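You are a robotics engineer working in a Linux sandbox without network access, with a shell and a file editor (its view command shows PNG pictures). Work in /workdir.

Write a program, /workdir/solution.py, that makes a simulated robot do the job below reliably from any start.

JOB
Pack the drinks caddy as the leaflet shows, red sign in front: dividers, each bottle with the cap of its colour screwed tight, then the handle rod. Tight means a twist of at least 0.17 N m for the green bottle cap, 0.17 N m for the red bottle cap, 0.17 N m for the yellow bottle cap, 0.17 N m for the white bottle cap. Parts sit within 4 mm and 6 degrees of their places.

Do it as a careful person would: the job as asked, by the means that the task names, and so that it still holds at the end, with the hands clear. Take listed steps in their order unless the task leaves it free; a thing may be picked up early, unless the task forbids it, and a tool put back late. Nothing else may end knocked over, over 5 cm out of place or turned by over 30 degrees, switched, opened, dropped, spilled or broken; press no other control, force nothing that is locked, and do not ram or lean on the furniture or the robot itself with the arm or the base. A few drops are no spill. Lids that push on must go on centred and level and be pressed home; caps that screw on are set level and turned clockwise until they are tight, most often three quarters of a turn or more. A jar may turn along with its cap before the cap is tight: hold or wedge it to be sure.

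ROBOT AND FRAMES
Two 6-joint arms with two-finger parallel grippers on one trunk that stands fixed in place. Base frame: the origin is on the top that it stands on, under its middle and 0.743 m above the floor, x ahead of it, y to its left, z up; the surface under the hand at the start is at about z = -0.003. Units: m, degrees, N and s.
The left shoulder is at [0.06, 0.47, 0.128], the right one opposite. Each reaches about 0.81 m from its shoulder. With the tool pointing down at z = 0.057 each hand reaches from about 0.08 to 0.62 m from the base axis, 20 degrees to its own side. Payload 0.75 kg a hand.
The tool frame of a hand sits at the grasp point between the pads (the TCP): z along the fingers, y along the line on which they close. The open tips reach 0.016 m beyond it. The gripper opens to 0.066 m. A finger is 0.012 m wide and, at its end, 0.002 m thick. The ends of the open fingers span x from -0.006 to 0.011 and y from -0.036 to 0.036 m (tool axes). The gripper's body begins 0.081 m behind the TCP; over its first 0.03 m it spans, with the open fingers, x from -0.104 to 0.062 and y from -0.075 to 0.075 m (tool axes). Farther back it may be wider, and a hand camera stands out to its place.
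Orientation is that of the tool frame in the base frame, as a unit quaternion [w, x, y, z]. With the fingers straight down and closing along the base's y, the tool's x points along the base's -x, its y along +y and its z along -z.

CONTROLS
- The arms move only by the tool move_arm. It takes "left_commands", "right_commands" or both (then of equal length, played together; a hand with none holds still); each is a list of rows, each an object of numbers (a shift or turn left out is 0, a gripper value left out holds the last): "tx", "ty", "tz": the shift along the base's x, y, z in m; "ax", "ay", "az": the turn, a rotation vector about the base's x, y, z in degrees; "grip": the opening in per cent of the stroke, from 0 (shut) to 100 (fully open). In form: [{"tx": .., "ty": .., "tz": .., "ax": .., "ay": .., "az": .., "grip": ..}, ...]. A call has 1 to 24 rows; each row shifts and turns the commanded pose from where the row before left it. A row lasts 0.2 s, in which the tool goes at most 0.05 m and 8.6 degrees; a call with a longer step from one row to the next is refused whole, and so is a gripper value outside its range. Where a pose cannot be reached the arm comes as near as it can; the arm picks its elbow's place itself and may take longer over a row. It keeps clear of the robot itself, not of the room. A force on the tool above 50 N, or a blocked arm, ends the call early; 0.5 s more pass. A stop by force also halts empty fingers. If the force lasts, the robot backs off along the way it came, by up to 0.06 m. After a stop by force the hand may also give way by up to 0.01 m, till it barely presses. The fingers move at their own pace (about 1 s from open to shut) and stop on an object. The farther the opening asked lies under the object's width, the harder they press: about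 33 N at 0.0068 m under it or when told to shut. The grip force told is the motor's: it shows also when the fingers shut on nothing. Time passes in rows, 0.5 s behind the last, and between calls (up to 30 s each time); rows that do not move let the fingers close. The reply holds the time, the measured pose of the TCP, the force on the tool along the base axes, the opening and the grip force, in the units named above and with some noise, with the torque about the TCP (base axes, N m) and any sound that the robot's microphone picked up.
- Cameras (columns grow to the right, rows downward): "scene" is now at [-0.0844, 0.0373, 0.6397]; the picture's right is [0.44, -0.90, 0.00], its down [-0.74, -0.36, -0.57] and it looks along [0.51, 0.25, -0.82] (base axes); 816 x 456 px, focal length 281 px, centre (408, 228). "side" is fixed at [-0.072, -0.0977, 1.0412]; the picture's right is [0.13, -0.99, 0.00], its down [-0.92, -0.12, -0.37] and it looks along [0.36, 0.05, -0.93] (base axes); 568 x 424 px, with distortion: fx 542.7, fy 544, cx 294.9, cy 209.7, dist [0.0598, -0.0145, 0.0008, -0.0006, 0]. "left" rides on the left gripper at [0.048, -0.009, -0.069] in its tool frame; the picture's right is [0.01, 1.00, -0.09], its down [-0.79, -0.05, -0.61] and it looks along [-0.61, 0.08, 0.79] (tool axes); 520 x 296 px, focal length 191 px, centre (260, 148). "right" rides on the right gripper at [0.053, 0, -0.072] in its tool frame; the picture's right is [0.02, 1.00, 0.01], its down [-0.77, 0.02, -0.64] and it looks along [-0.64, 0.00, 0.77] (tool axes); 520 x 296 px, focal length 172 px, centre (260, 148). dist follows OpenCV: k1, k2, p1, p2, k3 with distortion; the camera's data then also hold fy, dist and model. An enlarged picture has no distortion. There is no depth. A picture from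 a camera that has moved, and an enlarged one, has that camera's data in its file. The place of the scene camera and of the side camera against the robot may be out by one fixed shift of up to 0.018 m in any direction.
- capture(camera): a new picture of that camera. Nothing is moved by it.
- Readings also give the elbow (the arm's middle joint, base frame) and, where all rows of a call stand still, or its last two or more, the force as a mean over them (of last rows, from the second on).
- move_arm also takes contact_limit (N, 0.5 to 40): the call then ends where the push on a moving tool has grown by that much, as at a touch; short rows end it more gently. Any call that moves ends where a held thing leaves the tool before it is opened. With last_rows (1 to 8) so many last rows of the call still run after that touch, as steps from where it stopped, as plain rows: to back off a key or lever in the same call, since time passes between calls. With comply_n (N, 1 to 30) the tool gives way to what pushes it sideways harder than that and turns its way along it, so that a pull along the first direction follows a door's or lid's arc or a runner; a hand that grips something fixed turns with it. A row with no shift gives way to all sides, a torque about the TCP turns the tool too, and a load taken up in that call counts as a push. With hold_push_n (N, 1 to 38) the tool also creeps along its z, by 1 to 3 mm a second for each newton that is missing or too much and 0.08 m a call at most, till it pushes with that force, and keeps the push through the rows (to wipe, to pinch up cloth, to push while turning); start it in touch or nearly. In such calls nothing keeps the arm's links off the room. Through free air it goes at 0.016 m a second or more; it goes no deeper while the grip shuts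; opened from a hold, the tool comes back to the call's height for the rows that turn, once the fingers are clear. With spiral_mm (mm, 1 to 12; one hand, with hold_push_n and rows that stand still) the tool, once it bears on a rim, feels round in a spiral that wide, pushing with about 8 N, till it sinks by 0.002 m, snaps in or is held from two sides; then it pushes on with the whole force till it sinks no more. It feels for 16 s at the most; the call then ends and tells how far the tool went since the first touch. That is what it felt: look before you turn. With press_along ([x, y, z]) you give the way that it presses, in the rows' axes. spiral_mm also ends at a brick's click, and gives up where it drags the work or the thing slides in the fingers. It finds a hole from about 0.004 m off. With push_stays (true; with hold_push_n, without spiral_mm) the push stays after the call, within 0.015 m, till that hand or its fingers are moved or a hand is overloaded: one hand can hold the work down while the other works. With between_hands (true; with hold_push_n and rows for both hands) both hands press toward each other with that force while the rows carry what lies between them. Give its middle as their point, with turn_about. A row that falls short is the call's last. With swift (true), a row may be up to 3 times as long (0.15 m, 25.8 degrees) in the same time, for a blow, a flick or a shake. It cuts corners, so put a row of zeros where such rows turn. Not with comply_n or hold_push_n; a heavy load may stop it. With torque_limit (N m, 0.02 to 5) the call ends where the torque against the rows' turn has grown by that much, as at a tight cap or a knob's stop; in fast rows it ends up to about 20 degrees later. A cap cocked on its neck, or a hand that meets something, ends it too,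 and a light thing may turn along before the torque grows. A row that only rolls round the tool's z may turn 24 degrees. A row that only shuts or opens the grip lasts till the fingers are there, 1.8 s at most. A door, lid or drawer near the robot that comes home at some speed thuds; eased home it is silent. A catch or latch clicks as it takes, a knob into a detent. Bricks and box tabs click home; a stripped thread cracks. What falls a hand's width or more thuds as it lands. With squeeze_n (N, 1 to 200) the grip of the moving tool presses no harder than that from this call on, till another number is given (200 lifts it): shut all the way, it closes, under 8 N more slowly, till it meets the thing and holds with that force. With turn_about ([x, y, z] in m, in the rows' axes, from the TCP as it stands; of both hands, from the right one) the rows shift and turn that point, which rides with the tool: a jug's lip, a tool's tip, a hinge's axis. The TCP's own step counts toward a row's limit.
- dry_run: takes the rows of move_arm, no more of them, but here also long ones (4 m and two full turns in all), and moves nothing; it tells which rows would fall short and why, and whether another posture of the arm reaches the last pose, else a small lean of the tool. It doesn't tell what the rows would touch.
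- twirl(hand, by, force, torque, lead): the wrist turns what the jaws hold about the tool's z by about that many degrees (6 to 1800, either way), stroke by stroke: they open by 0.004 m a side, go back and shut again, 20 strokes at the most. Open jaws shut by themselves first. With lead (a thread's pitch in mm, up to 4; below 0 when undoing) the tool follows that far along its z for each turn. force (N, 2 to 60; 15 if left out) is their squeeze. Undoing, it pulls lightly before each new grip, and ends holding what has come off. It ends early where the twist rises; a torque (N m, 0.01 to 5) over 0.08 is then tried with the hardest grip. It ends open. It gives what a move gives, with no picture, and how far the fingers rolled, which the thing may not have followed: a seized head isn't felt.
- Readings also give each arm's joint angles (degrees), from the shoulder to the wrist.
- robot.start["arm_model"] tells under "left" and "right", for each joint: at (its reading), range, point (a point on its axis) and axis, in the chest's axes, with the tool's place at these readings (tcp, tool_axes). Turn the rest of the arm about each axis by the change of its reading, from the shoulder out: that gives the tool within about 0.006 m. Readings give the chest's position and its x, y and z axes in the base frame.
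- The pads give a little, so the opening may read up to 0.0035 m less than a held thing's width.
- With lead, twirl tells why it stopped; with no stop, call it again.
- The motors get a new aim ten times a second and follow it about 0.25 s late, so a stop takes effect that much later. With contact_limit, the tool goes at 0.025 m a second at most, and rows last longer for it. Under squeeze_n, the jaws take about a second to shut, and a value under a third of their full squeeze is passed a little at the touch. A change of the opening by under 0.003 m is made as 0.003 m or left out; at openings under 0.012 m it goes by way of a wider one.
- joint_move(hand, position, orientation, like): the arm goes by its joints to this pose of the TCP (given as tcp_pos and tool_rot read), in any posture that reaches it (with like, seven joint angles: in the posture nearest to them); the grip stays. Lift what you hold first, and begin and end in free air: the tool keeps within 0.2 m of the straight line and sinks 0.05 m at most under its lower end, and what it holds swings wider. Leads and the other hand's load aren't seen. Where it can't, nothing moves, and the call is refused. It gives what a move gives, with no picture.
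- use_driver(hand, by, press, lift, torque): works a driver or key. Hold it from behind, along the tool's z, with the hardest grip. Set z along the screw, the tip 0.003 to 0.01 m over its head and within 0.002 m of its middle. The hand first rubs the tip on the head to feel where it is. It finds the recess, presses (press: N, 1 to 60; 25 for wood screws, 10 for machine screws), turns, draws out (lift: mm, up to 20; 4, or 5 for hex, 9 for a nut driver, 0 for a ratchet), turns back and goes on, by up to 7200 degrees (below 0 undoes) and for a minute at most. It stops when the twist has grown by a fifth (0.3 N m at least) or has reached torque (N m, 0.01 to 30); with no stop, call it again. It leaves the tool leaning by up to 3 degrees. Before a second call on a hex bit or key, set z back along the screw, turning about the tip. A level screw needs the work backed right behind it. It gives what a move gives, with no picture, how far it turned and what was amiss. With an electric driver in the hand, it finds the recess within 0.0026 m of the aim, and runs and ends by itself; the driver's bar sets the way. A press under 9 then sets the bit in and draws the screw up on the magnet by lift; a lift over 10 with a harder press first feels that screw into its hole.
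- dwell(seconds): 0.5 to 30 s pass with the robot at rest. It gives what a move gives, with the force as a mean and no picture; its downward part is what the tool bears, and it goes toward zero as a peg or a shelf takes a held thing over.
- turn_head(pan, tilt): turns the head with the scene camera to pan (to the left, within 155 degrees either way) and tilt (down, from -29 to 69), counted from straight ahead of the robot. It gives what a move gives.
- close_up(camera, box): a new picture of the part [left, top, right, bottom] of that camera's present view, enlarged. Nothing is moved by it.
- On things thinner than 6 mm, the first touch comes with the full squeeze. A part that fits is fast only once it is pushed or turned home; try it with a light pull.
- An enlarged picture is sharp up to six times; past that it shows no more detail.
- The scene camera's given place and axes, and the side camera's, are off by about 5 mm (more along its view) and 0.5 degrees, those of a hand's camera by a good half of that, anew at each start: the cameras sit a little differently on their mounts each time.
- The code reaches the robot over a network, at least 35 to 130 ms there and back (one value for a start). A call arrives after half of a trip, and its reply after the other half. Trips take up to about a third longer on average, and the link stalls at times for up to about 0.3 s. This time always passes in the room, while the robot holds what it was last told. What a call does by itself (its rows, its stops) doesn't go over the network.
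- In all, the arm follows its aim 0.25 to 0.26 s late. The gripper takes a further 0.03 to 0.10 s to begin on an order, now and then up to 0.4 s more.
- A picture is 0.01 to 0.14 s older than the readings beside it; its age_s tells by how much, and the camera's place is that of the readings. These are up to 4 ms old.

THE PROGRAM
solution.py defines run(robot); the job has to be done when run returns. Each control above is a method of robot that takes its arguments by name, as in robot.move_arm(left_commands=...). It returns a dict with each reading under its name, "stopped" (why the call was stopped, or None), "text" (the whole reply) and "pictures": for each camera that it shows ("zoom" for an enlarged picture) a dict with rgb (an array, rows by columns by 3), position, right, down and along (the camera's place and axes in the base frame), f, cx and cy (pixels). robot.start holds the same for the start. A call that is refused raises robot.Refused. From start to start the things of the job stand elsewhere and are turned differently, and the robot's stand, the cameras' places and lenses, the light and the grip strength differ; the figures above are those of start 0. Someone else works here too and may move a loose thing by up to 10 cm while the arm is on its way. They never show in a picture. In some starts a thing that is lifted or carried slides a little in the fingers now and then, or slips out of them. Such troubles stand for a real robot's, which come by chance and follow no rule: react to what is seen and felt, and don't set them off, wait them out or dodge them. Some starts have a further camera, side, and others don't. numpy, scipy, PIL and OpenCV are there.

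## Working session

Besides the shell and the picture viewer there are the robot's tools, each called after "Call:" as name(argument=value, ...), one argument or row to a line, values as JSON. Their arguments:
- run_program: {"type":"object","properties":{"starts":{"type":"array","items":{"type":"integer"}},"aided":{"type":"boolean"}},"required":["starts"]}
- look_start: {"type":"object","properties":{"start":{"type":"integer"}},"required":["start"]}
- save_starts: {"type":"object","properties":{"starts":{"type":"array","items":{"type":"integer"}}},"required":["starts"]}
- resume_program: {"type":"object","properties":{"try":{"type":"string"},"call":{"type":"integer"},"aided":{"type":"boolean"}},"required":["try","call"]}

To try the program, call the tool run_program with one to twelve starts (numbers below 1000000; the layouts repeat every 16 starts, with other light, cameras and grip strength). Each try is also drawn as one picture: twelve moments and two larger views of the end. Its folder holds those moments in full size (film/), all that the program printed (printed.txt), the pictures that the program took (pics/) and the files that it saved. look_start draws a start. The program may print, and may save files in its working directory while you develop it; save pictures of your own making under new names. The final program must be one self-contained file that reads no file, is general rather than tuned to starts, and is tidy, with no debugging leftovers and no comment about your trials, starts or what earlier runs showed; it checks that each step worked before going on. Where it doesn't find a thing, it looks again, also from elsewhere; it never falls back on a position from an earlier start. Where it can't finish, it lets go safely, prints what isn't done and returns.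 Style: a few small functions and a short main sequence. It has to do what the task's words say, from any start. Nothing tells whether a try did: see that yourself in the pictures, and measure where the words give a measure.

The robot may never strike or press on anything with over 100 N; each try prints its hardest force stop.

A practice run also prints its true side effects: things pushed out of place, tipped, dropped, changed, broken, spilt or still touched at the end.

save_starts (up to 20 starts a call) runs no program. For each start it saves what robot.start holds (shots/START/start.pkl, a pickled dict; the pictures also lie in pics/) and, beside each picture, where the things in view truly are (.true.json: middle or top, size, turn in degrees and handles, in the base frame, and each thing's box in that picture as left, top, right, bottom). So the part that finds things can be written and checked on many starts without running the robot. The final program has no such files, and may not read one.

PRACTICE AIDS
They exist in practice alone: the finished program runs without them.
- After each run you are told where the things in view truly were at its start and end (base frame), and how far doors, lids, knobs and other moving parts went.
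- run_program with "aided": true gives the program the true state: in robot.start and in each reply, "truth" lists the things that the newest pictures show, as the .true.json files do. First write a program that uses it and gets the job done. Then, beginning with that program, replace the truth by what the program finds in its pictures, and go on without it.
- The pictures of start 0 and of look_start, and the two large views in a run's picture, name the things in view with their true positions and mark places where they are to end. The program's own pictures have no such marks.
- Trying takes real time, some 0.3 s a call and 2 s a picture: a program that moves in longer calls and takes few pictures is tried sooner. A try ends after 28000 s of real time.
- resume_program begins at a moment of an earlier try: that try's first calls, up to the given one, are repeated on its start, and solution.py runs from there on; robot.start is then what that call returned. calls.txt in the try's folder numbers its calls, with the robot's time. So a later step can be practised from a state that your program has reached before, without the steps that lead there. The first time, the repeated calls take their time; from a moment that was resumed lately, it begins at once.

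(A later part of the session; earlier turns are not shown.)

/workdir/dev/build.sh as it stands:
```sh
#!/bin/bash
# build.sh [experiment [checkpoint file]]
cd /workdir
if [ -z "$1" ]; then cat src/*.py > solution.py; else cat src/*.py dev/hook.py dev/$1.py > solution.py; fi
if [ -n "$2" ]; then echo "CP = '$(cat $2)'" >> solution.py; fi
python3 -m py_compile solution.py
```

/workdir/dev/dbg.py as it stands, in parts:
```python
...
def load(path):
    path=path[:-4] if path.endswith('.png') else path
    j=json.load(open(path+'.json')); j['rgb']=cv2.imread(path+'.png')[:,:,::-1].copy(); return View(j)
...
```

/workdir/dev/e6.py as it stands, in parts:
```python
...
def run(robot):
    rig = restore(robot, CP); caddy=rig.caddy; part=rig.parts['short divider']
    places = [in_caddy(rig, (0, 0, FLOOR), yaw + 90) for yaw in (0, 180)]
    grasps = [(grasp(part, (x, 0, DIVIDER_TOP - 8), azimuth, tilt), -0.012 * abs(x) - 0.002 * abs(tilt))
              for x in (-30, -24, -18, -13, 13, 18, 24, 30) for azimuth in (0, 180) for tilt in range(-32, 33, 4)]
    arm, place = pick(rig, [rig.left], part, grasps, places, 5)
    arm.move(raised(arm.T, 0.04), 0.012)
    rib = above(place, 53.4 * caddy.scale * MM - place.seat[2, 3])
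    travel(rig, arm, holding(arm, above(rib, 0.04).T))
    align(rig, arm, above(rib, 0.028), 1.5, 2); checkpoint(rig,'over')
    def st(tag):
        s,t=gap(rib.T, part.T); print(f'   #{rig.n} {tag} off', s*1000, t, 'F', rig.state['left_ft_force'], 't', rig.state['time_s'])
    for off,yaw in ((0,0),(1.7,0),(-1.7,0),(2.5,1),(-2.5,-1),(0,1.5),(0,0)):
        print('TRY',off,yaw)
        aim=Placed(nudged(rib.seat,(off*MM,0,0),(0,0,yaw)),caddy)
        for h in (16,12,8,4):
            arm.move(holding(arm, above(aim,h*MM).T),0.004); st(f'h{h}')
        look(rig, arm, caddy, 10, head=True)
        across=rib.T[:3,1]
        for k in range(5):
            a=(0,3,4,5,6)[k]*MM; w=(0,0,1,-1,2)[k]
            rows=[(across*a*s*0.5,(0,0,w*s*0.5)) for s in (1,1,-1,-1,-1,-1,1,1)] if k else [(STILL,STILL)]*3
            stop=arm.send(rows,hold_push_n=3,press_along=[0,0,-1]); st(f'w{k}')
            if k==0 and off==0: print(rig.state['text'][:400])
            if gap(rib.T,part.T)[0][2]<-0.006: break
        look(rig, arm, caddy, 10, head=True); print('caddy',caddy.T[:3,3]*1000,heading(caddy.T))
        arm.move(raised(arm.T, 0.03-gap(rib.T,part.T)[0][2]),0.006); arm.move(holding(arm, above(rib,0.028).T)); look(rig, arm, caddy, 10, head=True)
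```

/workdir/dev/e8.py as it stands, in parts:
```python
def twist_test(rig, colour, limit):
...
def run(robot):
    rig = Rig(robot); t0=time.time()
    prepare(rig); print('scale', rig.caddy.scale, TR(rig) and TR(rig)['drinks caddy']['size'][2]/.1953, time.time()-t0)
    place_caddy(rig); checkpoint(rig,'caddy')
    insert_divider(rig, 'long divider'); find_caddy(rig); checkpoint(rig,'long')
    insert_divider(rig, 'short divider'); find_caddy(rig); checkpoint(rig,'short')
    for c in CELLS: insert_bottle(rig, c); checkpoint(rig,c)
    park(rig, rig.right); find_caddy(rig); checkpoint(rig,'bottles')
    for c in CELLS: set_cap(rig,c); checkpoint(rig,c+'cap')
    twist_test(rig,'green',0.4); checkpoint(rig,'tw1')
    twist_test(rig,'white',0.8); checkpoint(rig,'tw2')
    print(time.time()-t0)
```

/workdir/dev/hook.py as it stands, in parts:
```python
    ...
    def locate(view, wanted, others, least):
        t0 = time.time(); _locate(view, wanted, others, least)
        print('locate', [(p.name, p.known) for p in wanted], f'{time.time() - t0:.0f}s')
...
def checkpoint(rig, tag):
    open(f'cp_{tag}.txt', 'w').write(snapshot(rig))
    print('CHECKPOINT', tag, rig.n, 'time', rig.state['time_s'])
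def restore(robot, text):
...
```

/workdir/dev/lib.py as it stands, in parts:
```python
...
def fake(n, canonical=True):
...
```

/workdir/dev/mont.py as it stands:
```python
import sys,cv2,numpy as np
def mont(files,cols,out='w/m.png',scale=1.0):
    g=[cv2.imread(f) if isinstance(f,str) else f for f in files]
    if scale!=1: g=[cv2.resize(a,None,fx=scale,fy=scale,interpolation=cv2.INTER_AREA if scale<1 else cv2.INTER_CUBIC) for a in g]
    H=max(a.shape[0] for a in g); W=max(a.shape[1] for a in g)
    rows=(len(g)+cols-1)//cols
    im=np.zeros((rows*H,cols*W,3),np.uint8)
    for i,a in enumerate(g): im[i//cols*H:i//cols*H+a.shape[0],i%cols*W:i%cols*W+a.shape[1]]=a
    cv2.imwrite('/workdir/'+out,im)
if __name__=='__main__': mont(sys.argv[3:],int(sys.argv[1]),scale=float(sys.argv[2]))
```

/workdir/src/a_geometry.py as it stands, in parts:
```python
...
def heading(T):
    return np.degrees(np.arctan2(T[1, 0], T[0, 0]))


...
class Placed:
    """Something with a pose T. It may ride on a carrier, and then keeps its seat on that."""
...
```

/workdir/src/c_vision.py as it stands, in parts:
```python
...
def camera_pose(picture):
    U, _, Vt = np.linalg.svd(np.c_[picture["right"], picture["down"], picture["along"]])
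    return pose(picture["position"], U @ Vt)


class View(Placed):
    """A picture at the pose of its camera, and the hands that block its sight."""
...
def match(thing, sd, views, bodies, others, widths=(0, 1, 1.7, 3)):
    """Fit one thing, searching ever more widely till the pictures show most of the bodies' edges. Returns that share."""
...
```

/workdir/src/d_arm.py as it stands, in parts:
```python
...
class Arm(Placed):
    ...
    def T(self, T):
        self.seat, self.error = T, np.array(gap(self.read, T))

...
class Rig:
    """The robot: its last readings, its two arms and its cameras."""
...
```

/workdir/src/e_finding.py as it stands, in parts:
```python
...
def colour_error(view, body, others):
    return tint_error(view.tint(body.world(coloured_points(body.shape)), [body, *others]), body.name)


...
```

Call:
run_program(
  starts=[0,2,3,5],
  aided=true,
)

```text
start 0: the program ran to its end; ended at 280 s after 247 calls; force stops 0; side effects: bottle rose is still touched; picture: runs/021_start0/film.png
truly, at the start (base frame, m): drinks caddy middle [0.231, -0.067, 0.096], turned -118.0 degrees; long pale divider middle [0.345, 0.263, 0.04], turned -127.0 degrees; short dark divider middle [0.341, 0.192, 0.04], turned 177.0 degrees; cane juice bottle middle [0.503, -0.119, 0.065], turned 55.0 degrees; rose drink bottle middle [0.494, -0.048, 0.065], turned -9.0 degrees; turmeric drink bottle middle [0.416, -0.023, 0.065], turned -97.0 degrees; coconut milk bottle middle [0.413, -0.117, 0.065], turned 61.0 degrees; handle rod middle [0.349, 0.334, 0.025], turned 177.0 degrees; green bottle cap middle [0.314, 0.108, 0.016], turned 149.0 degrees; red bottle cap middle [0.423, 0.136, 0.016], turned 68.0 degrees; yellow bottle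 cap middle [0.364, 0.12, 0.016], turned -163.0 degrees; white bottle cap middle [0.254, 0.117, 0.016], turned 6.0 degrees; divider board middle [0.343, 0.228, 0.01], turned -3.0 degrees; bottle tray middle [0.454, -0.08, 0.004], turned -99.0 degrees; packed snack box middle [0.689, 0.19, 0.228], turned -88.0 degrees; packed snack box middle [0.699, 0.188, 0.171], turned -90.0 degrees
truly, at the end (base frame, m): drinks caddy middle [0.158, -0.075, 0.096], turned -110.0 degrees; long pale divider middle [0.159, -0.075, 0.037], turned -110.0 degrees; short dark divider middle [0.159, -0.075, 0.037], turned -20.0 degrees; cane juice bottle middle [0.145, -0.037, 0.067], turned 70.0 degrees; rose drink bottle middle [0.159, -0.095, 0.145], turned -90.0 degrees; turmeric drink bottle middle [0.416, -0.023, 0.065], turned -97.0 degrees; coconut milk bottle middle [0.413, -0.117, 0.065], turned 61.0 degrees; handle rod middle [0.349, 0.335, 0.025], turned 177.0 degrees; green bottle cap middle [0.314, 0.109, 0.016], turned 149.0 degrees; red bottle cap middle [0.423, 0.136, 0.016], turned 68.0 degrees; yellow bottle cap middle [0.364, 0.12, 0.016], turned -163.0 degrees; white bottle cap middle [0.254, 0.117, 0.016], turned 6.0 degrees; divider board middle [0.343, 0.228, 0.01], turned -3.0 degrees; bottle tray middle [0.454, -0.08, 0.004], turned -99.0 degrees
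 if descend(rig, arm, Placed(pose(np.r_[aside, 0] * MM), mouth), 15, 5, -9):
       ~~~~~~~^^^^^^^^^^^^^^^^^^^^^^^^^^^^^^^^^^^^^^^^^^^^^^^^^^^^^^^^^^^^^^^^
  File "solution.py", line 963, in descend
    raise Trouble("the caddy is not where it was")
<run_path>.Trouble: the caddy is not where it was

start 2: the program ran to its end; ended at 630 s after 550 calls; force stops 0; side effects: none; picture: runs/021_start2/film.png
truly, at the start (base frame, m): drinks caddy middle [0.189, -0.062, 0.089], turned -85.0 degrees; long pale divider middle [0.262, 0.282, 0.034], turned 177.0 degrees; short dark divider middle [0.264, 0.192, 0.034], turned 74.0 degrees; cane juice bottle middle [0.369, -0.019, 0.058], turned -98.0 degrees; rose drink bottle middle [0.411, -0.107, 0.058], turned -123.0 degrees; turmeric drink bottle middle [0.43, -0.035, 0.058], turned 15.0 degrees; coconut milk bottle middle [0.351, -0.1, 0.058], turned -97.0 degrees; handle rod middle [0.268, 0.336, 0.018], turned 175.0 degrees; green bottle cap middle [0.336, 0.138, 0.01], turned 173.0 degrees; red bottle cap middle [0.164, 0.118, 0.01], turned -10.0 degrees; yellow bottle cap middle [0.221, 0.127, 0.01], turned 142.0 degrees; white bottle cap middle [0.275, 0.122, 0.01], turned -66.0 degrees; divider board middle [0.258, 0.23, 0.004], turned -5.0 degrees; bottle tray middle [0.396, -0.064, -0.003], turned -97.0 degrees; leaflet middle [0.625, -0.197, 0.12], turned -88.0 degrees; packed snack box middle [0.594, 0.236, 0.213], turned -81.0 degrees
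truly, at the end (base frame, m): drinks caddy middle [0.172, -0.062, 0.089], turned -81.0 degrees; long pale divider middle [0.172, -0.061, 0.031], turned 99.0 degrees; short dark divider middle [0.172, -0.061, 0.031], turned 9.0 degrees; cane juice bottle middle [0.143, -0.035, 0.06], turned -82.0 degrees; rose drink bottle middle [0.151, -0.098, 0.06], turned 98.0 degrees; turmeric drink bottle middle [0.195, -0.027, 0.06], turned 95.0 degrees; coconut milk bottle middle [0.202, -0.086, 0.06], turned 98.0 degrees; handle rod middle [0.268, 0.336, 0.018], turned 175.0 degrees; green bottle cap middle [0.143, -0.035, 0.124], turned -91.0 degrees; red bottle cap middle [0.151, -0.098, 0.124], turned 74.0 degrees; yellow bottle cap middle [0.184, 0.196, 0.01], turned 144.0 degrees; white bottle cap middle [0.196, -0.027, 0.117], turned 106.0 degrees; divider board middle [0.258, 0.23, 0.004], turned -5.0 degrees; bottle tray middle [0.396, -0.064, -0.003], turned -97.0 degrees; packed snack box middle [0.576, 0.309, 0.016], turned -43.0 degrees; packed snack box middle [0.604, 0.236, 0.162], turned -83.0 degrees
ne 1077, in set_cap
    arm, place = pick(rig, [rig.left], cap, grasps, places, 35)
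                 ~~~~^^^^^^^^^^^^^^^^^^^^^^^^^^^^^^^^^^^^^^^^^^
  File "solution.py", line 932, in pick
    raise Trouble(f"the {part.name} is not where it was")
<run_path>.Trouble: the white cap is not where it was

start 3: the program ran to its end; ended at 11 s after 11 calls; force stops 0; side effects: none; picture: runs/021_start3/film.png
truly, at the start (base frame, m): drinks caddy middle [0.187, -0.064, 0.101], turned -112.0 degrees; long pale divider middle [0.318, 0.244, 0.043], turned -146.0 degrees; short dark divider middle [0.311, 0.169, 0.043], turned 75.0 degrees; cane juice bottle middle [0.458, -0.074, 0.068], turned -7.0 degrees; rose drink bottle middle [0.342, -0.13, 0.068], turned 112.0 degrees; turmeric drink bottle middle [0.363, -0.047, 0.068], turned -143.0 degrees; coconut milk bottle middle [0.428, -0.15, 0.068], turned 130.0 degrees; handle rod middle [0.31, 0.316, 0.027], turned 175.0 degrees; green bottle cap middle [0.391, 0.135, 0.017], turned -135.0 degrees; red bottle cap middle [0.207, 0.113, 0.017], turned 113.0 degrees; yellow bottle cap middle [0.267, 0.074, 0.017], turned 172.0 degrees; white bottle cap middle [0.321, 0.09, 0.017], turned 0.0 degrees; divider board middle [0.301, 0.204, 0.011], turned -5.0 degrees; packed snack box middle [0.643, 0.174, 0.22], turned -92.0 degrees; bottle tray middle [0.403, -0.091, 0.004], turned -99.0 degrees; packed snack box middle [0.654, 0.171, 0.168], turned -95.0 degrees
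truly, at the end (base frame, m): drinks caddy middle [0.187, -0.064, 0.101], turned -112.0 degrees; long pale divider middle [0.318, 0.244, 0.043], turned -146.0 degrees; short dark divider middle [0.311, 0.169, 0.043], turned 75.0 degrees; cane juice bottle middle [0.458, -0.074, 0.068], turned -7.0 degrees; rose drink bottle middle [0.342, -0.13, 0.068], turned 112.0 degrees; turmeric drink bottle middle [0.363, -0.047, 0.068], turned -143.0 degrees; coconut milk bottle middle [0.428, -0.15, 0.068], turned 130.0 degrees; handle rod middle [0.31, 0.316, 0.027], turned 175.0 degrees; green bottle cap middle [0.391, 0.135, 0.017], turned -135.0 degrees; red bottle cap middle [0.207, 0.113, 0.017], turned 113.0 degrees; yellow bottle cap middle [0.267, 0.074, 0.017], turned 172.0 degrees; white bottle cap middle [0.321, 0.09, 0.017], turned 0.0 degrees; divider board middle [0.301, 0.204, 0.011], turned -5.0 degrees
    return _nx.concatenate(arrs, 0, dtype=dtype, casting=casting)
           ~~~~~~~~~~~~~~~^^^^^^^^^^^^^^^^^^^^^^^^^^^^^^^^^^^^^^^
ValueError: need at least one array to concatenate

start 5: the program ran to its end; ended at 170 s after 133 calls; force stops 0; side effects: drinks short is still touched; picture: runs/021_start5/film.png
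truly, at the start (base frame, m): drinks caddy middle [0.208, -0.042, 0.082], turned -23.0 degrees; long pale divider middle [0.24, 0.285, 0.032], turned -172.0 degrees; short dark divider middle [0.255, 0.202, 0.032], turned 141.0 degrees; cane juice bottle middle [0.362, 0.011, 0.054], turned -91.0 degrees; rose drink bottle middle [0.373, -0.065, 0.054], turned -62.0 degrees; turmeric drink bottle middle [0.438, -0.001, 0.054], turned -149.0 degrees; coconut milk bottle middle [0.455, -0.089, 0.054], turned -1.0 degrees; handle rod middle [0.257, 0.332, 0.018], turned 179.0 degrees; green bottle cap middle [0.226, 0.156, 0.01], turned 124.0 degrees; red bottle cap middle [0.322, 0.122, 0.01], turned 93.0 degrees; yellow bottle cap middle [0.173, 0.135, 0.01], turned -76.0 degrees; white bottle cap middle [0.277, 0.117, 0.01], turned 100.0 degrees; divider board middle [0.256, 0.235, 0.004], turned -1.0 degrees; bottle tray middle [0.403, -0.032, -0.001], turned -91.0 degrees; packed snack box middle [0.591, 0.257, 0.219], turned -85.0 degrees; packed snack box middle [0.601, 0.255, 0.165], turned -88.0 degrees
truly, at the end (base frame, m): drinks caddy middle [0.192, -0.097, 0.082], turned -87.0 degrees; long pale divider middle [0.193, -0.097, 0.029], turned 93.0 degrees; short dark divider middle [0.194, -0.03, 0.109], turned -177.0 degrees; cane juice bottle middle [0.362, 0.011, 0.054], turned -91.0 degrees; rose drink bottle middle [0.373, -0.065, 0.054], turned -62.0 degrees; turmeric drink bottle middle [0.438, -0.001, 0.054], turned -149.0 degrees; coconut milk bottle middle [0.455, -0.089, 0.054], turned -1.0 degrees; handle rod middle [0.257, 0.332, 0.018], turned 179.0 degrees; green bottle cap middle [0.226, 0.156, 0.01], turned 124.0 degrees; red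 bottle cap middle [0.322, 0.122, 0.01], turned 93.0 degrees; yellow bottle cap middle [0.173, 0.135, 0.01], turned -76.0 degrees; white bottle cap middle [0.277, 0.117, 0.01], turned 100.0 degrees; bottle tray middle [0.403, -0.032, -0.001], turned -91.0 degrees; divider board middle [0.256, 0.235, 0.004], turned -1.0 degrees; leaflet middle [0.617, -0.128, 0.128], turned -87.0 degrees
 if descend(rig, arm, Placed(pose(np.r_[aside, 0] * MM), mouth), 15, 5, -9):
       ~~~~~~~^^^^^^^^^^^^^^^^^^^^^^^^^^^^^^^^^^^^^^^^^^^^^^^^^^^^^^^^^^^^^^^^
  File "solution.py", line 963, in descend
    raise Trouble("the caddy is not where it was")
<run_path>.Trouble: the caddy is not where it was
```

```bash
cd /workdir && for s in 0 2 3 5; do echo == $s; python3 dev/brief.py runs/021_start$s/log.txt locate "CHECKPOINT whitecap" | sed 's/<#[0-9]* v[0-9]* caddy [^m]*moved \(\[[^]]*\]\)[^>]*>/<mv\1>/g'; done
```

```text
== 0
v2:.64 <gauge 0.5431306896670186 1.01649903017634 [-0.63 -5.44 4.64] [ 0.17 0.18 -0.31]> v4:.59 <gauge 0.5596267070933864 1.0228050085631302 [-0.74 2.67 2.49] [-0.15 0.67 0.46]> <scale 1.019652019369735 1.0138248847926268 68.9593391418457> chr1.15 v6:.59 chr1.21 v7:.64 ok <grip caddy 8.6 [ 65.83 0.84 178.89]> v9:.64/.64 ok v11:.74/.74!0,-0,-2,0t2 BLOCK(-7.8,F8.8) <mv[ 1. -6.71 -0.03]> |caddy 56
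 chl0.58 v13:.76 chl0.63 v14:.73 ok <grip long divider 3.9 [-31.05 -0.31 54.56]> v16:.67/.75 ok v18:.67/.77!2,1,2,0t1 ok v20:.69/.80 ok v22:.67/.80 ok v24:.69/.80 ok ok v26:.68/.81 <mv[-1.12 3.23 -0.15]> |long 112
 chl0.81 v28:.85 chl0.88 v29:.74 ok <grip short divider 3.9 [-28.43 -0.31 51.89]> v31:.71/.67 ok v33:.72/.67 ok v35:.70/.68 ok ok v37:.69/.76 <mv[-0.29 -0.69 0.06]> |short 169
 chr1.04 chr1.04 v39:.64 chr1.13 v40:.63 ok <grip green bottle 25.7 [ 0.64 0. 119.9 ]> v42:.76/.61!-4,-1,3,3t0 ok v44:.76/.63 ok v46:.75/.64 ok BLOCK(-3.6,F9.8) v48:.73/.64!0,-1,2,-0t0 |green 224
 chr0.54 chr0.53 v49:.61 chr0.57 v50:.51 ok <grip red bottle 26.3 [ 0.35 1.99 120.83]> v52:.29/.51!12,-34,3,-15t2 
<run_path>.Trouble: the caddy is not where it was
== 2
v2:.64 <gauge 0.5583548782899241 1.00723025741862 [-0.77 -5.55 -0.56] [ 0.44 0.17 -0.28]> v4:.62 <gauge 0.5763302128201045 0.9998454457353863 [-2.01 5.32 3.94] [-0.63 0.64 0.22]> <scale 1.0035378515770033 1.008704557091654 68.19312167167664> chr1.17 v6:.67 chr1.21 v7:.70 ok <grip caddy 8.9 [ 65.22 0.15 180.95]> v9:.68/.68!-0,0,-11,0t8 ok v11:.69/.69 BLOCK(-5.4,F11.2) <mv[ -5.66 -28.04 0.17]> |caddy 54
 chl0.50 v13:.69 chl0.55 v14:.75 ok <grip long divider 3.8 [-30.04 -1.03 53.27]> v16:.71/.83 ok v18:.70/.80 ok v20:.72/.84 ok v22:.72/.85 ok ok v24:.70/.89 <mv[-6.25 2.55 -0.21]> |long 110
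 chl0.60 v26:.73 chl0.42 v27:.72 ok <grip short divider 3.8 [-29.47 -1.13 56.24]> v29:.73/.73 ok v31:.74/.76 ok v33:.74/.77 ok ok v35:.71/.84 <mv[-0.13 -0.48 0.14]> |short 170
 chr1.11 chr1.11 v37:.65 chr1.15 v38:.62 ok <grip green bottle 25.8 [ 0.36 0.8 120.44]> v40:.73/.56!-4,4,0,-0t1 ok v42:.71/.55!-1,3,-0,0t3 ok v44:.73/.63 ok BLOCK(-3.9,F8.3) v46:.73/.61 |green 225
 chr1.13 chr1.13 v47:.67 chr1.15 v48:.65 ok <grip red bottle 26.6 [ 0.72 0.08 120.52]> v50:.74/.61 ok v52:.77/.62 ok v54:.77/.62 ok BLOCK(-3.3,F13.4) v56:.77/.62 |red 276
 chr0.96 chr0.96 v57:.53 chr1.06 v58:.61 ok <grip yellow bottle 25.3 [ 0.49 -0.07 117.74]> v60:.75/.65!-1,-1,0,4t7 ok v62:.73/.65 ok v64:.74/.65 ok BLOCK(-3.0,F11.5) v66:.73/.66 |yellow 337
 chr1.09 chr1.09 v67:.53 chr1.11 v68:.60 ok <grip white bottle 25.3 [ 1.37 0.52 120.03]> v70:.74/.63 ok v72:.71/.60!1,1,-1,1t3 ok v74:.73/.55!2,1,-1,1t3 ok BLOCK(-4.0,F13.5) v76:.72/.57!0,-1,-2,0t2 |white 391
 <mv[2.3 1.43 0. ]> |bottles 398
 chl0.66 v78:.65 chl0.71 v79:.63 ok <grip green cap 33.7 [-1.25 1.09 9.71]> v81:.69/.76!-0,1,-1,9t9 ok v83:.74/.79 ok v85:.76/.81 BLOCK(-11.3,F8.7) <DESC False> v87:.79/.75 <cap on bottle [ -0.34 0.2 115.51] [-0.31 -0.04 -0.02]> |greencap 449
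 chl0.53 v88:.70 chl0.55 v89:.63 ok <grip red cap 33.9 [ 0.47 -0.43 12.96]> v91:.70/.73 ok v93:.73/.72 ok v95:.72/.74 BLOCK(-11.1,F7.8) <DESC False> v97:.70/.72 <cap on bottle [ 0.12 -0.75 115.72] [ 0.43 3.59 165.46]> |redcap 492
 chl0.67 v98:.74 chl0.71 v99:.63 ok <grip yellow cap 34.5 [ 1.23 1.16 12.44]> v101:.56/.64!226,17,163,28t0 ok v103:.55/.62!228,-17,135,30t0 ok v105:.76/.75!224,-21,124,28t0 BLOCK(-5.2,F7.0) <DESC False> v107:.80/.79!223,-23,107,26t0 <cap on bottle [ -0.06 -0.62 109.29] [-1.53 0.78 75.35]> |yellowcap 545
 chl0.41 v108:.12 
<run_path>.Trouble: the white cap is not where it was
== 3

ValueError: need at least one array to concatenate
== 5
v2:.65 <gauge 0.5636937079357807 0.9241497003216235 [1.67 0.71 0.71] [ 0.11 0.62 -0.01]> v4:.67 <gauge 0.45990278745508634 0.9172873388225569 [2.31 0.25 5.21] [0.25 0.14 0.18]> <scale 0.9207185195720902 0.9216589861751152 63.8403103351593> chr1.18 v6:.72 chr1.21 v7:.76 ok <grip caddy 8.9 [ 65.28 0.12 179.62]> v9:.74/.74!0,-0,-3,0t2 ok v11:.74/.74 BLOCK(-8.3,F12.4) <mv[ 0.23 1.91 -0.08]> |caddy 59
 chl0.54 v13:.84 chl0.60 v14:.70 ok <grip long divider 3.8 [12.94 0.07 54.49]> v16:.71/.79 ok v18:.70/.77 ok v20:.73/.78 ok v22:.73/.81 ok v24:.76/.83 ok ok v26:.72/.84 <mv[-0.22 1.91 0.13]> |long 112
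 chl0.72 v28:.74 chl0.76 v29:.81 ok <grip short divider 3.8 [-28.87 1.38 54.04]> v31:.25/.49!68,-3,1,3t1 
<run_path>.Trouble: the caddy is not where it was
```

```bash
cd /workdir && grep -h "v98 look\|v99 look" runs/021_start2/log.txt; python3 dev/mont.py 3 0.7 runs/021_start3/v001* runs/021_start2/v01[012]* runs/021_start2/v098* runs/021_start2/v08[4-7]*
```

```text
#496 v98 look left yellow cap 0.74  corr [-1.49 -1.05  0.69] [-0.62 -1.35  0.78] 1s
#499 v99 look left yellow cap 0.63  corr [-52.78   5.45   0.99] [-3.58  0.6   1.98] 1s
```

View /workdir/w/m.png

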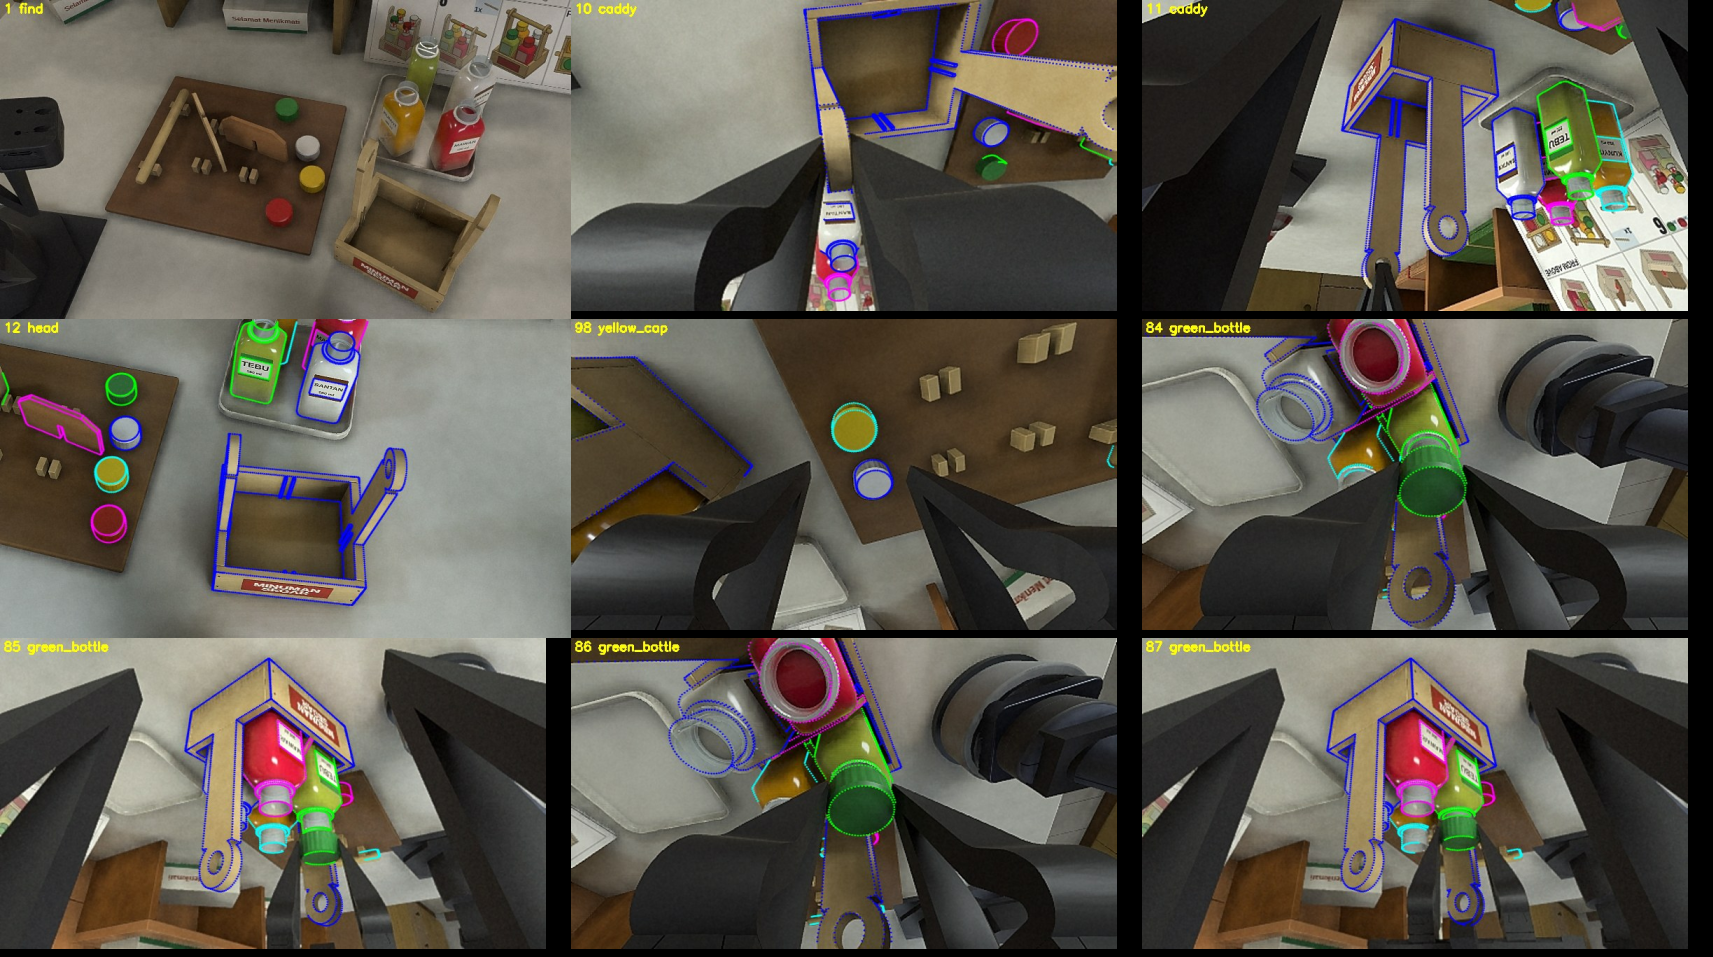

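```bash
cd /workdir && ls runs/021_start3/pics; cat > dev/t16.py <<'EOF'
exec(open('/workdir/dev/lib.py').read())
f=sorted(glob.glob('runs/021_start3/pics/*zoom*.png'))[-1]
j=json.load(open(f[:-4]+'.json')); print(j.keys())
j['rgb']=cv2.imread(f)[:,:,::-1]
v=View(j,Placed(camera_pose(j))); rig=fake(3,False); c=rig.caddy; print(c.T[:3,3],heading(c.T),c.scale); c.scale=1
_m=merit
def merit(view,b,o):
    m=_m(view,b,o); print(b.T[:3,3]*1000,round(heading(b.T)),round(b.scale,3),round(m,2),round(colour_error(view,b,o),2)); return m
locate(v,[c],[],0.5)
EOF
python3 dev/t16.py
```

```text
000_left.json
000_left.png
000_right.json
000_right.png
000_scene.json
000_scene.png
000_side.json
000_side.png
001_zoom.json
001_zoom.png
006_zoom.json
006_zoom.png
012_scene.json
012_scene.png
013_zoom.json
013_zoom.png
dict_keys(['position', 'right', 'down', 'along', 'f', 'cx', 'cy', 'age_s'])
[ 0.19 -0.06 -0.  ] -112.0 1.0701484895033282
[181.42 -57.33   2.39] 66 0.95 0.27 0.01
[174.19 -60.46   1.21] 63 1.005 0.28 0.01
[175.48 -64.87   5.85] 68 1.064 0.41 0.01
[281.73 206.38   0.83] 30 0.938 0.13 0.08
[271.12 208.36   1.83] 29 1.012 0.11 0.08
[273.52 208.16   0.69] 29 1.059 0.11 0.08
[218.42 -56.83  -0.06] 89 0.937 0.18 0.01
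[221.33 -60.73   1.72] 90 0.997 0.22 0.01
[227.02 -64.73  -2.88] 91 1.042 0.21 0.01
```

```bash
cd /workdir && python3 - <<'EOF'
s=open('dev/e8.py').read()
s=s[:s.index('    rig = Rig(robot)')]+'''    rig = restore(robot, CP)
    twist_test(rig,'green',0.4); checkpoint(rig,'tw1')
    twist_test(rig,'red',0.9); checkpoint(rig,'tw2')
'''
open('dev/e9.py','w').write(s)
EOF
dev/build.sh e9 runs/021_start2/cp_redcap.txt
```

```text
(no output)
```

Call:
resume_program(
  try="021_start2",
  call=492,
  aided=true,
)

```text
start 2: the program ran to its end; ended at 846 s after 342 calls; force stops 0; side effects: none; picture: runs/022_start2/film.png
truly, at the start (base frame, m): drinks caddy middle [0.189, -0.062, 0.089], turned -85.0 degrees; long pale divider middle [0.262, 0.282, 0.034], turned 177.0 degrees; short dark divider middle [0.264, 0.192, 0.034], turned 74.0 degrees; cane juice bottle middle [0.369, -0.019, 0.058], turned -98.0 degrees; rose drink bottle middle [0.411, -0.107, 0.058], turned -123.0 degrees; turmeric drink bottle middle [0.43, -0.035, 0.058], turned 15.0 degrees; coconut milk bottle middle [0.351, -0.1, 0.058], turned -97.0 degrees; handle rod middle [0.268, 0.336, 0.018], turned 175.0 degrees; green bottle cap middle [0.336, 0.138, 0.01], turned 173.0 degrees; red bottle cap middle [0.164, 0.118, 0.01], turned -10.0 degrees; yellow bottle cap middle [0.221, 0.127, 0.01], turned 142.0 degrees; white bottle cap middle [0.275, 0.122, 0.01], turned -66.0 degrees; divider board middle [0.258, 0.23, 0.004], turned -5.0 degrees; bottle tray middle [0.396, -0.064, -0.003], turned -97.0 degrees; leaflet middle [0.625, -0.197, 0.12], turned -88.0 degrees; packed snack box middle [0.594, 0.236, 0.213], turned -81.0 degrees
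truly, at the end (base frame, m): drinks caddy middle [0.172, -0.062, 0.089], turned -82.0 degrees; long pale divider middle [0.173, -0.062, 0.031], turned 98.0 degrees; short dark divider middle [0.173, -0.063, 0.031], turned 9.0 degrees; cane juice bottle middle [0.142, -0.036, 0.06], turned -95.0 degrees; rose drink bottle middle [0.151, -0.098, 0.06], turned 85.0 degrees; turmeric drink bottle middle [0.196, -0.027, 0.06], turned 94.0 degrees; coconut milk bottle middle [0.202, -0.087, 0.06], turned 97.0 degrees; handle rod middle [0.268, 0.336, 0.018], turned 175.0 degrees; green bottle cap middle [0.142, -0.036, 0.118], turned -73.0 degrees; red bottle cap middle [0.151, -0.098, 0.118], turned 86.0 degrees; yellow bottle cap middle [0.221, 0.127, 0.01], turned 142.0 degrees; white bottle cap middle [0.275, 0.122, 0.01], turned -66.0 degrees; divider board middle [0.258, 0.23, 0.004], turned -5.0 degrees
```

```bash
cd /workdir && cat > dev/tw.py <<'EOF'
import sys,re
out=''
for l in open(sys.argv[1]):
    m=re.match(r' +#\d+ (\S+) M (\S+) F \[(.*?)\] w(\S+) roll (\S+) (.*)',l)
    if not m: out+=l[:170] if not l.startswith(('left','right','chest','head')) else ''
    elif m[1] in('open','start'): out+=f' | {m[2]} {m[6]}\n'
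    elif m[1]=='shut': out+=f'w{m[4]} Fz{m[3].split()[-1]} {m[2]}@{m[5]}:'
    else: out+=f' {m[2]}'+(f'@{m[5]}' if m[1][-1]=='3' or abs(float(m[2]))>.25 else '')
print(out)
EOF
python3 dev/tw.py runs/022_start2/log.txt
```

```text
#497 v2 look right green bottle 0.65  corr [-0.35 -2.77 -1.16] [0.29 0.15 0.12] 3s
   #503 feed True -0.6,-1.5,-21.1 F2.3 | -1.0,0.4,-17.9 F3.1 | -1.0,0.1,-12.1 F-0.1 | -0.1,0.2,-9.0 F2.7 | 0.4,-0.0,-3.5 F1.8 | -0.0,-0.1,0.3 F2.3 turn [-0.14 -0.02 -0.18#505 v4 look right green cap 0.56  corr [ 0.05 -0.96 -0.1 ] [-0.29 -0.06 -0.  ] 3s
cap [ -0.4   -0.02 113.03]
   #511 feed True 0.4,0.1,-18.0 F2.5 | 0.0,-0.6,-15.2 F2.9 | 0.3,-0.7,-11.6 F3.2 | 0.5,0.7,-6.7 F2.8 | 0.0,0.4,-2.8 F3.3 | -0.8,-0.5,0.5 F3.0 turn [-0.04 -0.09 -0.18]
 | -0.02 cap (-91.0, 0.124, 0) bot (-82.0, 0) caddy -81.0 {}
w34.3 Fz1.6 -0.02@-11.3: 0.02 0.02 0.02 -0.01@28.4time_s: 582.6
 | 0.02 cap (-130.0, 0.124, 0) bot (-95.0, 0) caddy -81.0 {}
w33.8 Fz1.0 -0.01@-11.1: 0.05 0.01 0.03 0.04@28.4 | 0.01 cap (-170.0, 0.124, 0) bot (-94.0, 0) caddy -81.0 {}
w33.5 Fz1.0 0.0@-11.1: 0.01 0.05 0.01 0.03@28.4 | -0.05 cap (153.0, 0.123, 0) bot (-94.0, 0) caddy -81.0 {}
w34.0 Fz-0.3 0.0@-11.2: -0.01 0.06 0.05 -0.01@28.3 | 0.0 cap (114.0, 0.123, 0) bot (-94.0, 0) caddy -81.0 {}
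w34.0 Fz0.6 0.01@-11.3: 0.09 0.05 0.04 0.02@28.5 | -0.03 cap (75.0, 0.123, 0) bot (-95.0, 0) caddy -81.0 {}
w33.2 Fz0.3 0.05@-11.2: 0.08 0.01 0.04 0.05@28.5 | 0.01 cap (36.0, 0.122, 0) bot (-95.0, 0) caddy -81.0 {}
w34.0 Fz-0.5 0.04@-11.0: 0.05 0.04 0.02 0.04@28.6 | -0.01 cap (-3.0, 0.122, 0) bot (-95.0, 0) caddy -81.0 {}
w34.3 Fz0.3 -0.05@-10.9: 0.03 0.07 0.02 0.03@28.3 | -0.04 cap (-42.0, 0.122, 0) bot (-95.0, 0) caddy -81.0 {}
w33.5 Fz-0.6 0.0@-11.1: 0.07 0.01 0.08 -0.01@28.7 | 0.01 cap (-82.0, 0.121, 0) bot (-95.0, 0) caddy -81.0 {}
w33.5 Fz0.6 0.02@-11.2: 0.02 0.05 0.01 -0.01@28.6 | -0.02 cap (-121.0, 0.121, 0) bot (-95.0, 0) caddy -81.0 {}
w34.3 Fz0.4 0.01@-10.8: 0.07 0.04 0.05 0.03@28.7 | 0.01 cap (-160.0, 0.121, 0) bot (-95.0, 0) caddy -81.0 {}
w33.5 Fz0.3 -0.02@-10.6: 0.06 0.08 0.03 0.02@28.6 | 0.01 cap (161.0, 0.12, 0) bot (-95.0, 0) caddy -82.0 {}
w33.2 Fz1.0 -0.03@-10.6: 0.05 0.07 0.01 0.1@28.8 | 0.0 cap (122.0, 0.12, 0) bot (-95.0, 0) caddy -82.0 {}
w34.0 Fz-0.1 -0.04@-10.6: 0.04 0.05 0.01 0.05@28.6 | -0.03 cap (84.0, 0.12, 0) bot (-95.0, 0) caddy -82.0 {}
w34.0 Fz0.3 -0.04@-10.7: 0.04 0.01 0.04 0.04@28.9 | -0.01 cap (44.0, 0.119, 0) bot (-95.0, 0) caddy -82.0 {}
w33.2 Fz1.3 -0.01@-10.6: 0.05 0.03 0.03 0.04@28.7 | -0.03 cap (6.0, 0.119, 0) bot (-95.0, 0) caddy -82.0 {}
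w34.0 Fz0.4 -0.01@-10.7: 0.09 0.03 0.05 0.02@28.9 | 0.02 cap (-33.0, 0.119, 0) bot (-95.0, 0) caddy -82.0 {}
w34.3 Fz0.3 0.01@-10.5: 0.05 0.06 0.04 0.02@29.1 | 0.0 cap (-73.0, 0.118, 0) bot (-95.0, 0) caddy -82.0 {}
#663 v5 caddy [176.1  -64.18  11.54] -81.9 moved [ 0.85  0.35 -0.1 ] [ 0.01  0.08 -0.36] ([0.173, -0.061, 0.089], -82.0)
CHECKPOINT tw1 663 time 702.8
#668 v7 look right red bottle 0.63  corr [0.13 1.17 0.16] [-0.2   0.43  0.18] 2s
   #675 feed True -0.2,-0.1,-20.7 F3.5 | -1.3,-0.3,-17.9 F2.3 | -0.4,-0.3,-13.0 F2.2 | -0.5,-0.7,-9.7 F2.4 | 0.5,-0.2,-6.7 F1.3 | 0.1,0.5,-2.9 F3.4 | -0.3,-0.7,1.0 F1.3 t#677 v9 look right red cap 0.63  corr [ 0.09 -0.15 -0.18] [-0.07  0.05  0.13] 2s
cap [ -0.29  -0.44 112.77]
   #682 feed True -0.0,-0.1,-14.2 F2.8 | -0.1,0.3,-11.0 F2.5 | 0.5,-0.1,-7.8 F2.3 | 0.5,-0.3,-3.4 F3.3 | 0.9,0.6,0.3 F2.9 turn [-0.22  0.03 -0.03]
 | 0.0 cap (73.0, 0.124, 0) bot (97.0, 0) caddy -82.0 {}
w33.2 Fz0.3 0.0@-73.2: 0.02 0.06 0.04 0.02@-33.6time_s: 727.1
 | 0.04 cap (34.0, 0.124, 0) bot (92.0, 0) caddy -82.0 {}
w34.0 Fz0.5 0.02@-73.1: 0.04 0.05 -0.01 0.04@-33.5 | 0.06 cap (-5.0, 0.124, 0) bot (88.0, 0) caddy -82.0 {}
w34.0 Fz0.8 -0.07@-73.0: 0.06 0.04 0.01 -0.01@-33.5 | -0.04 cap (-45.0, 0.123, 0) bot (85.0, 0) caddy -82.0 {}
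w33.2 Fz-0.3 0.02@-73.0: 0.06 0.07 0.07 0.06@-33.5 | 0.04 cap (-85.0, 0.123, 0) bot (85.0, 0) caddy -82.0 {}
w34.0 Fz1.0 0.05@-72.9: 0.11 0.08 0.05 0.01@-33.6 | -0.03 cap (-123.0, 0.123, 0) bot (85.0, 0) caddy -82.0 {}
w34.3 Fz2.0 -0.07@-73.0: -0.01 0.03 0.0 0.0@-33.4 | -0.01 cap (-163.0, 0.122, 0) bot (86.0, 0) caddy -82.0 {}
w33.5 Fz0.5 0.01@-72.8: 0.0 0.07 0.04 0.07@-33.6 | 0.01 cap (157.0, 0.122, 0) bot (85.0, 0) caddy -82.0 {}
w33.8 Fz0.0 -0.04@-73.1: 0.04 0.04 0.04 -0.01@-33.8 | -0.01 cap (118.0, 0.122, 0) bot (85.0, 0) caddy -82.0 {}
w34.3 Fz1.8 -0.04@-73.0: 0.03 0.05 0.05 0.06@-33.7 | -0.05 cap (79.0, 0.121, 0) bot (86.0, 0) caddy -82.0 {}
w33.8 Fz0.8 -0.01@-73.0: 0.05 0.05 0.08 0.08@-33.7 | -0.02 cap (40.0, 0.121, 0) bot (86.0, 0) caddy -82.0 {}
w33.5 Fz2.5 -0.1@-73.0: 0.03 0.06 -0.03 0.04@-34.0 | -0.02 cap (2.0, 0.121, 0) bot (86.0, 0) caddy -82.0 {}
w34.3 Fz0.8 -0.01@-73.3: 0.07 0.03 0.0 0.05@-33.9 | -0.03 cap (-38.0, 0.12, 0) bot (85.0, 0) caddy -82.0 {}
w34.0 Fz-0.6 0.0@-72.9: 0.09 0.03 0.07 0.05@-33.8 | -0.01 cap (-77.0, 0.12, 0) bot (85.0, 0) caddy -82.0 {}
w33.2 Fz-0.3 0.0@-73.1: 0.06 0.03 0.09 0.05@-33.7 | 0.03 cap (-116.0, 0.12, 0) bot (87.0, 0) caddy -82.0 {}
w34.0 Fz-0.2 -0.03@-73.2: 0.02 0.04 0.05 0.01@-33.9 | 0.04 cap (-156.0, 0.119, 0) bot (86.0, 0) caddy -82.0 {}
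w34.0 Fz0.1 -0.06@-73.3: 0.1 0.03 0.07 0.03@-33.9 | 0.05 cap (165.0, 0.119, 0) bot (85.0, 0) caddy -82.0 {}
w33.2 Fz0.6 0.03@-73.3: 0.04 0.04 0.07 -0.03@-33.5 | 0.0 cap (125.0, 0.119, 0) bot (85.0, 0) caddy -82.0 {}
w34.0 Fz1.8 -0.04@-73.2: 0.05 0.05 0.08 0.04@-33.7 | 0.04 cap (86.0, 0.118, 0) bot (85.0, 0) caddy -82.0 {}
#834 v10 caddy [175.83 -65.15  11.47] -82.0 moved [-0.27 -0.97 -0.07] [ 0.01 -0.1  -0.12] ([0.172, -0.062, 0.089], -82.0)
CHECKPOINT tw2 834 time 845.5
```

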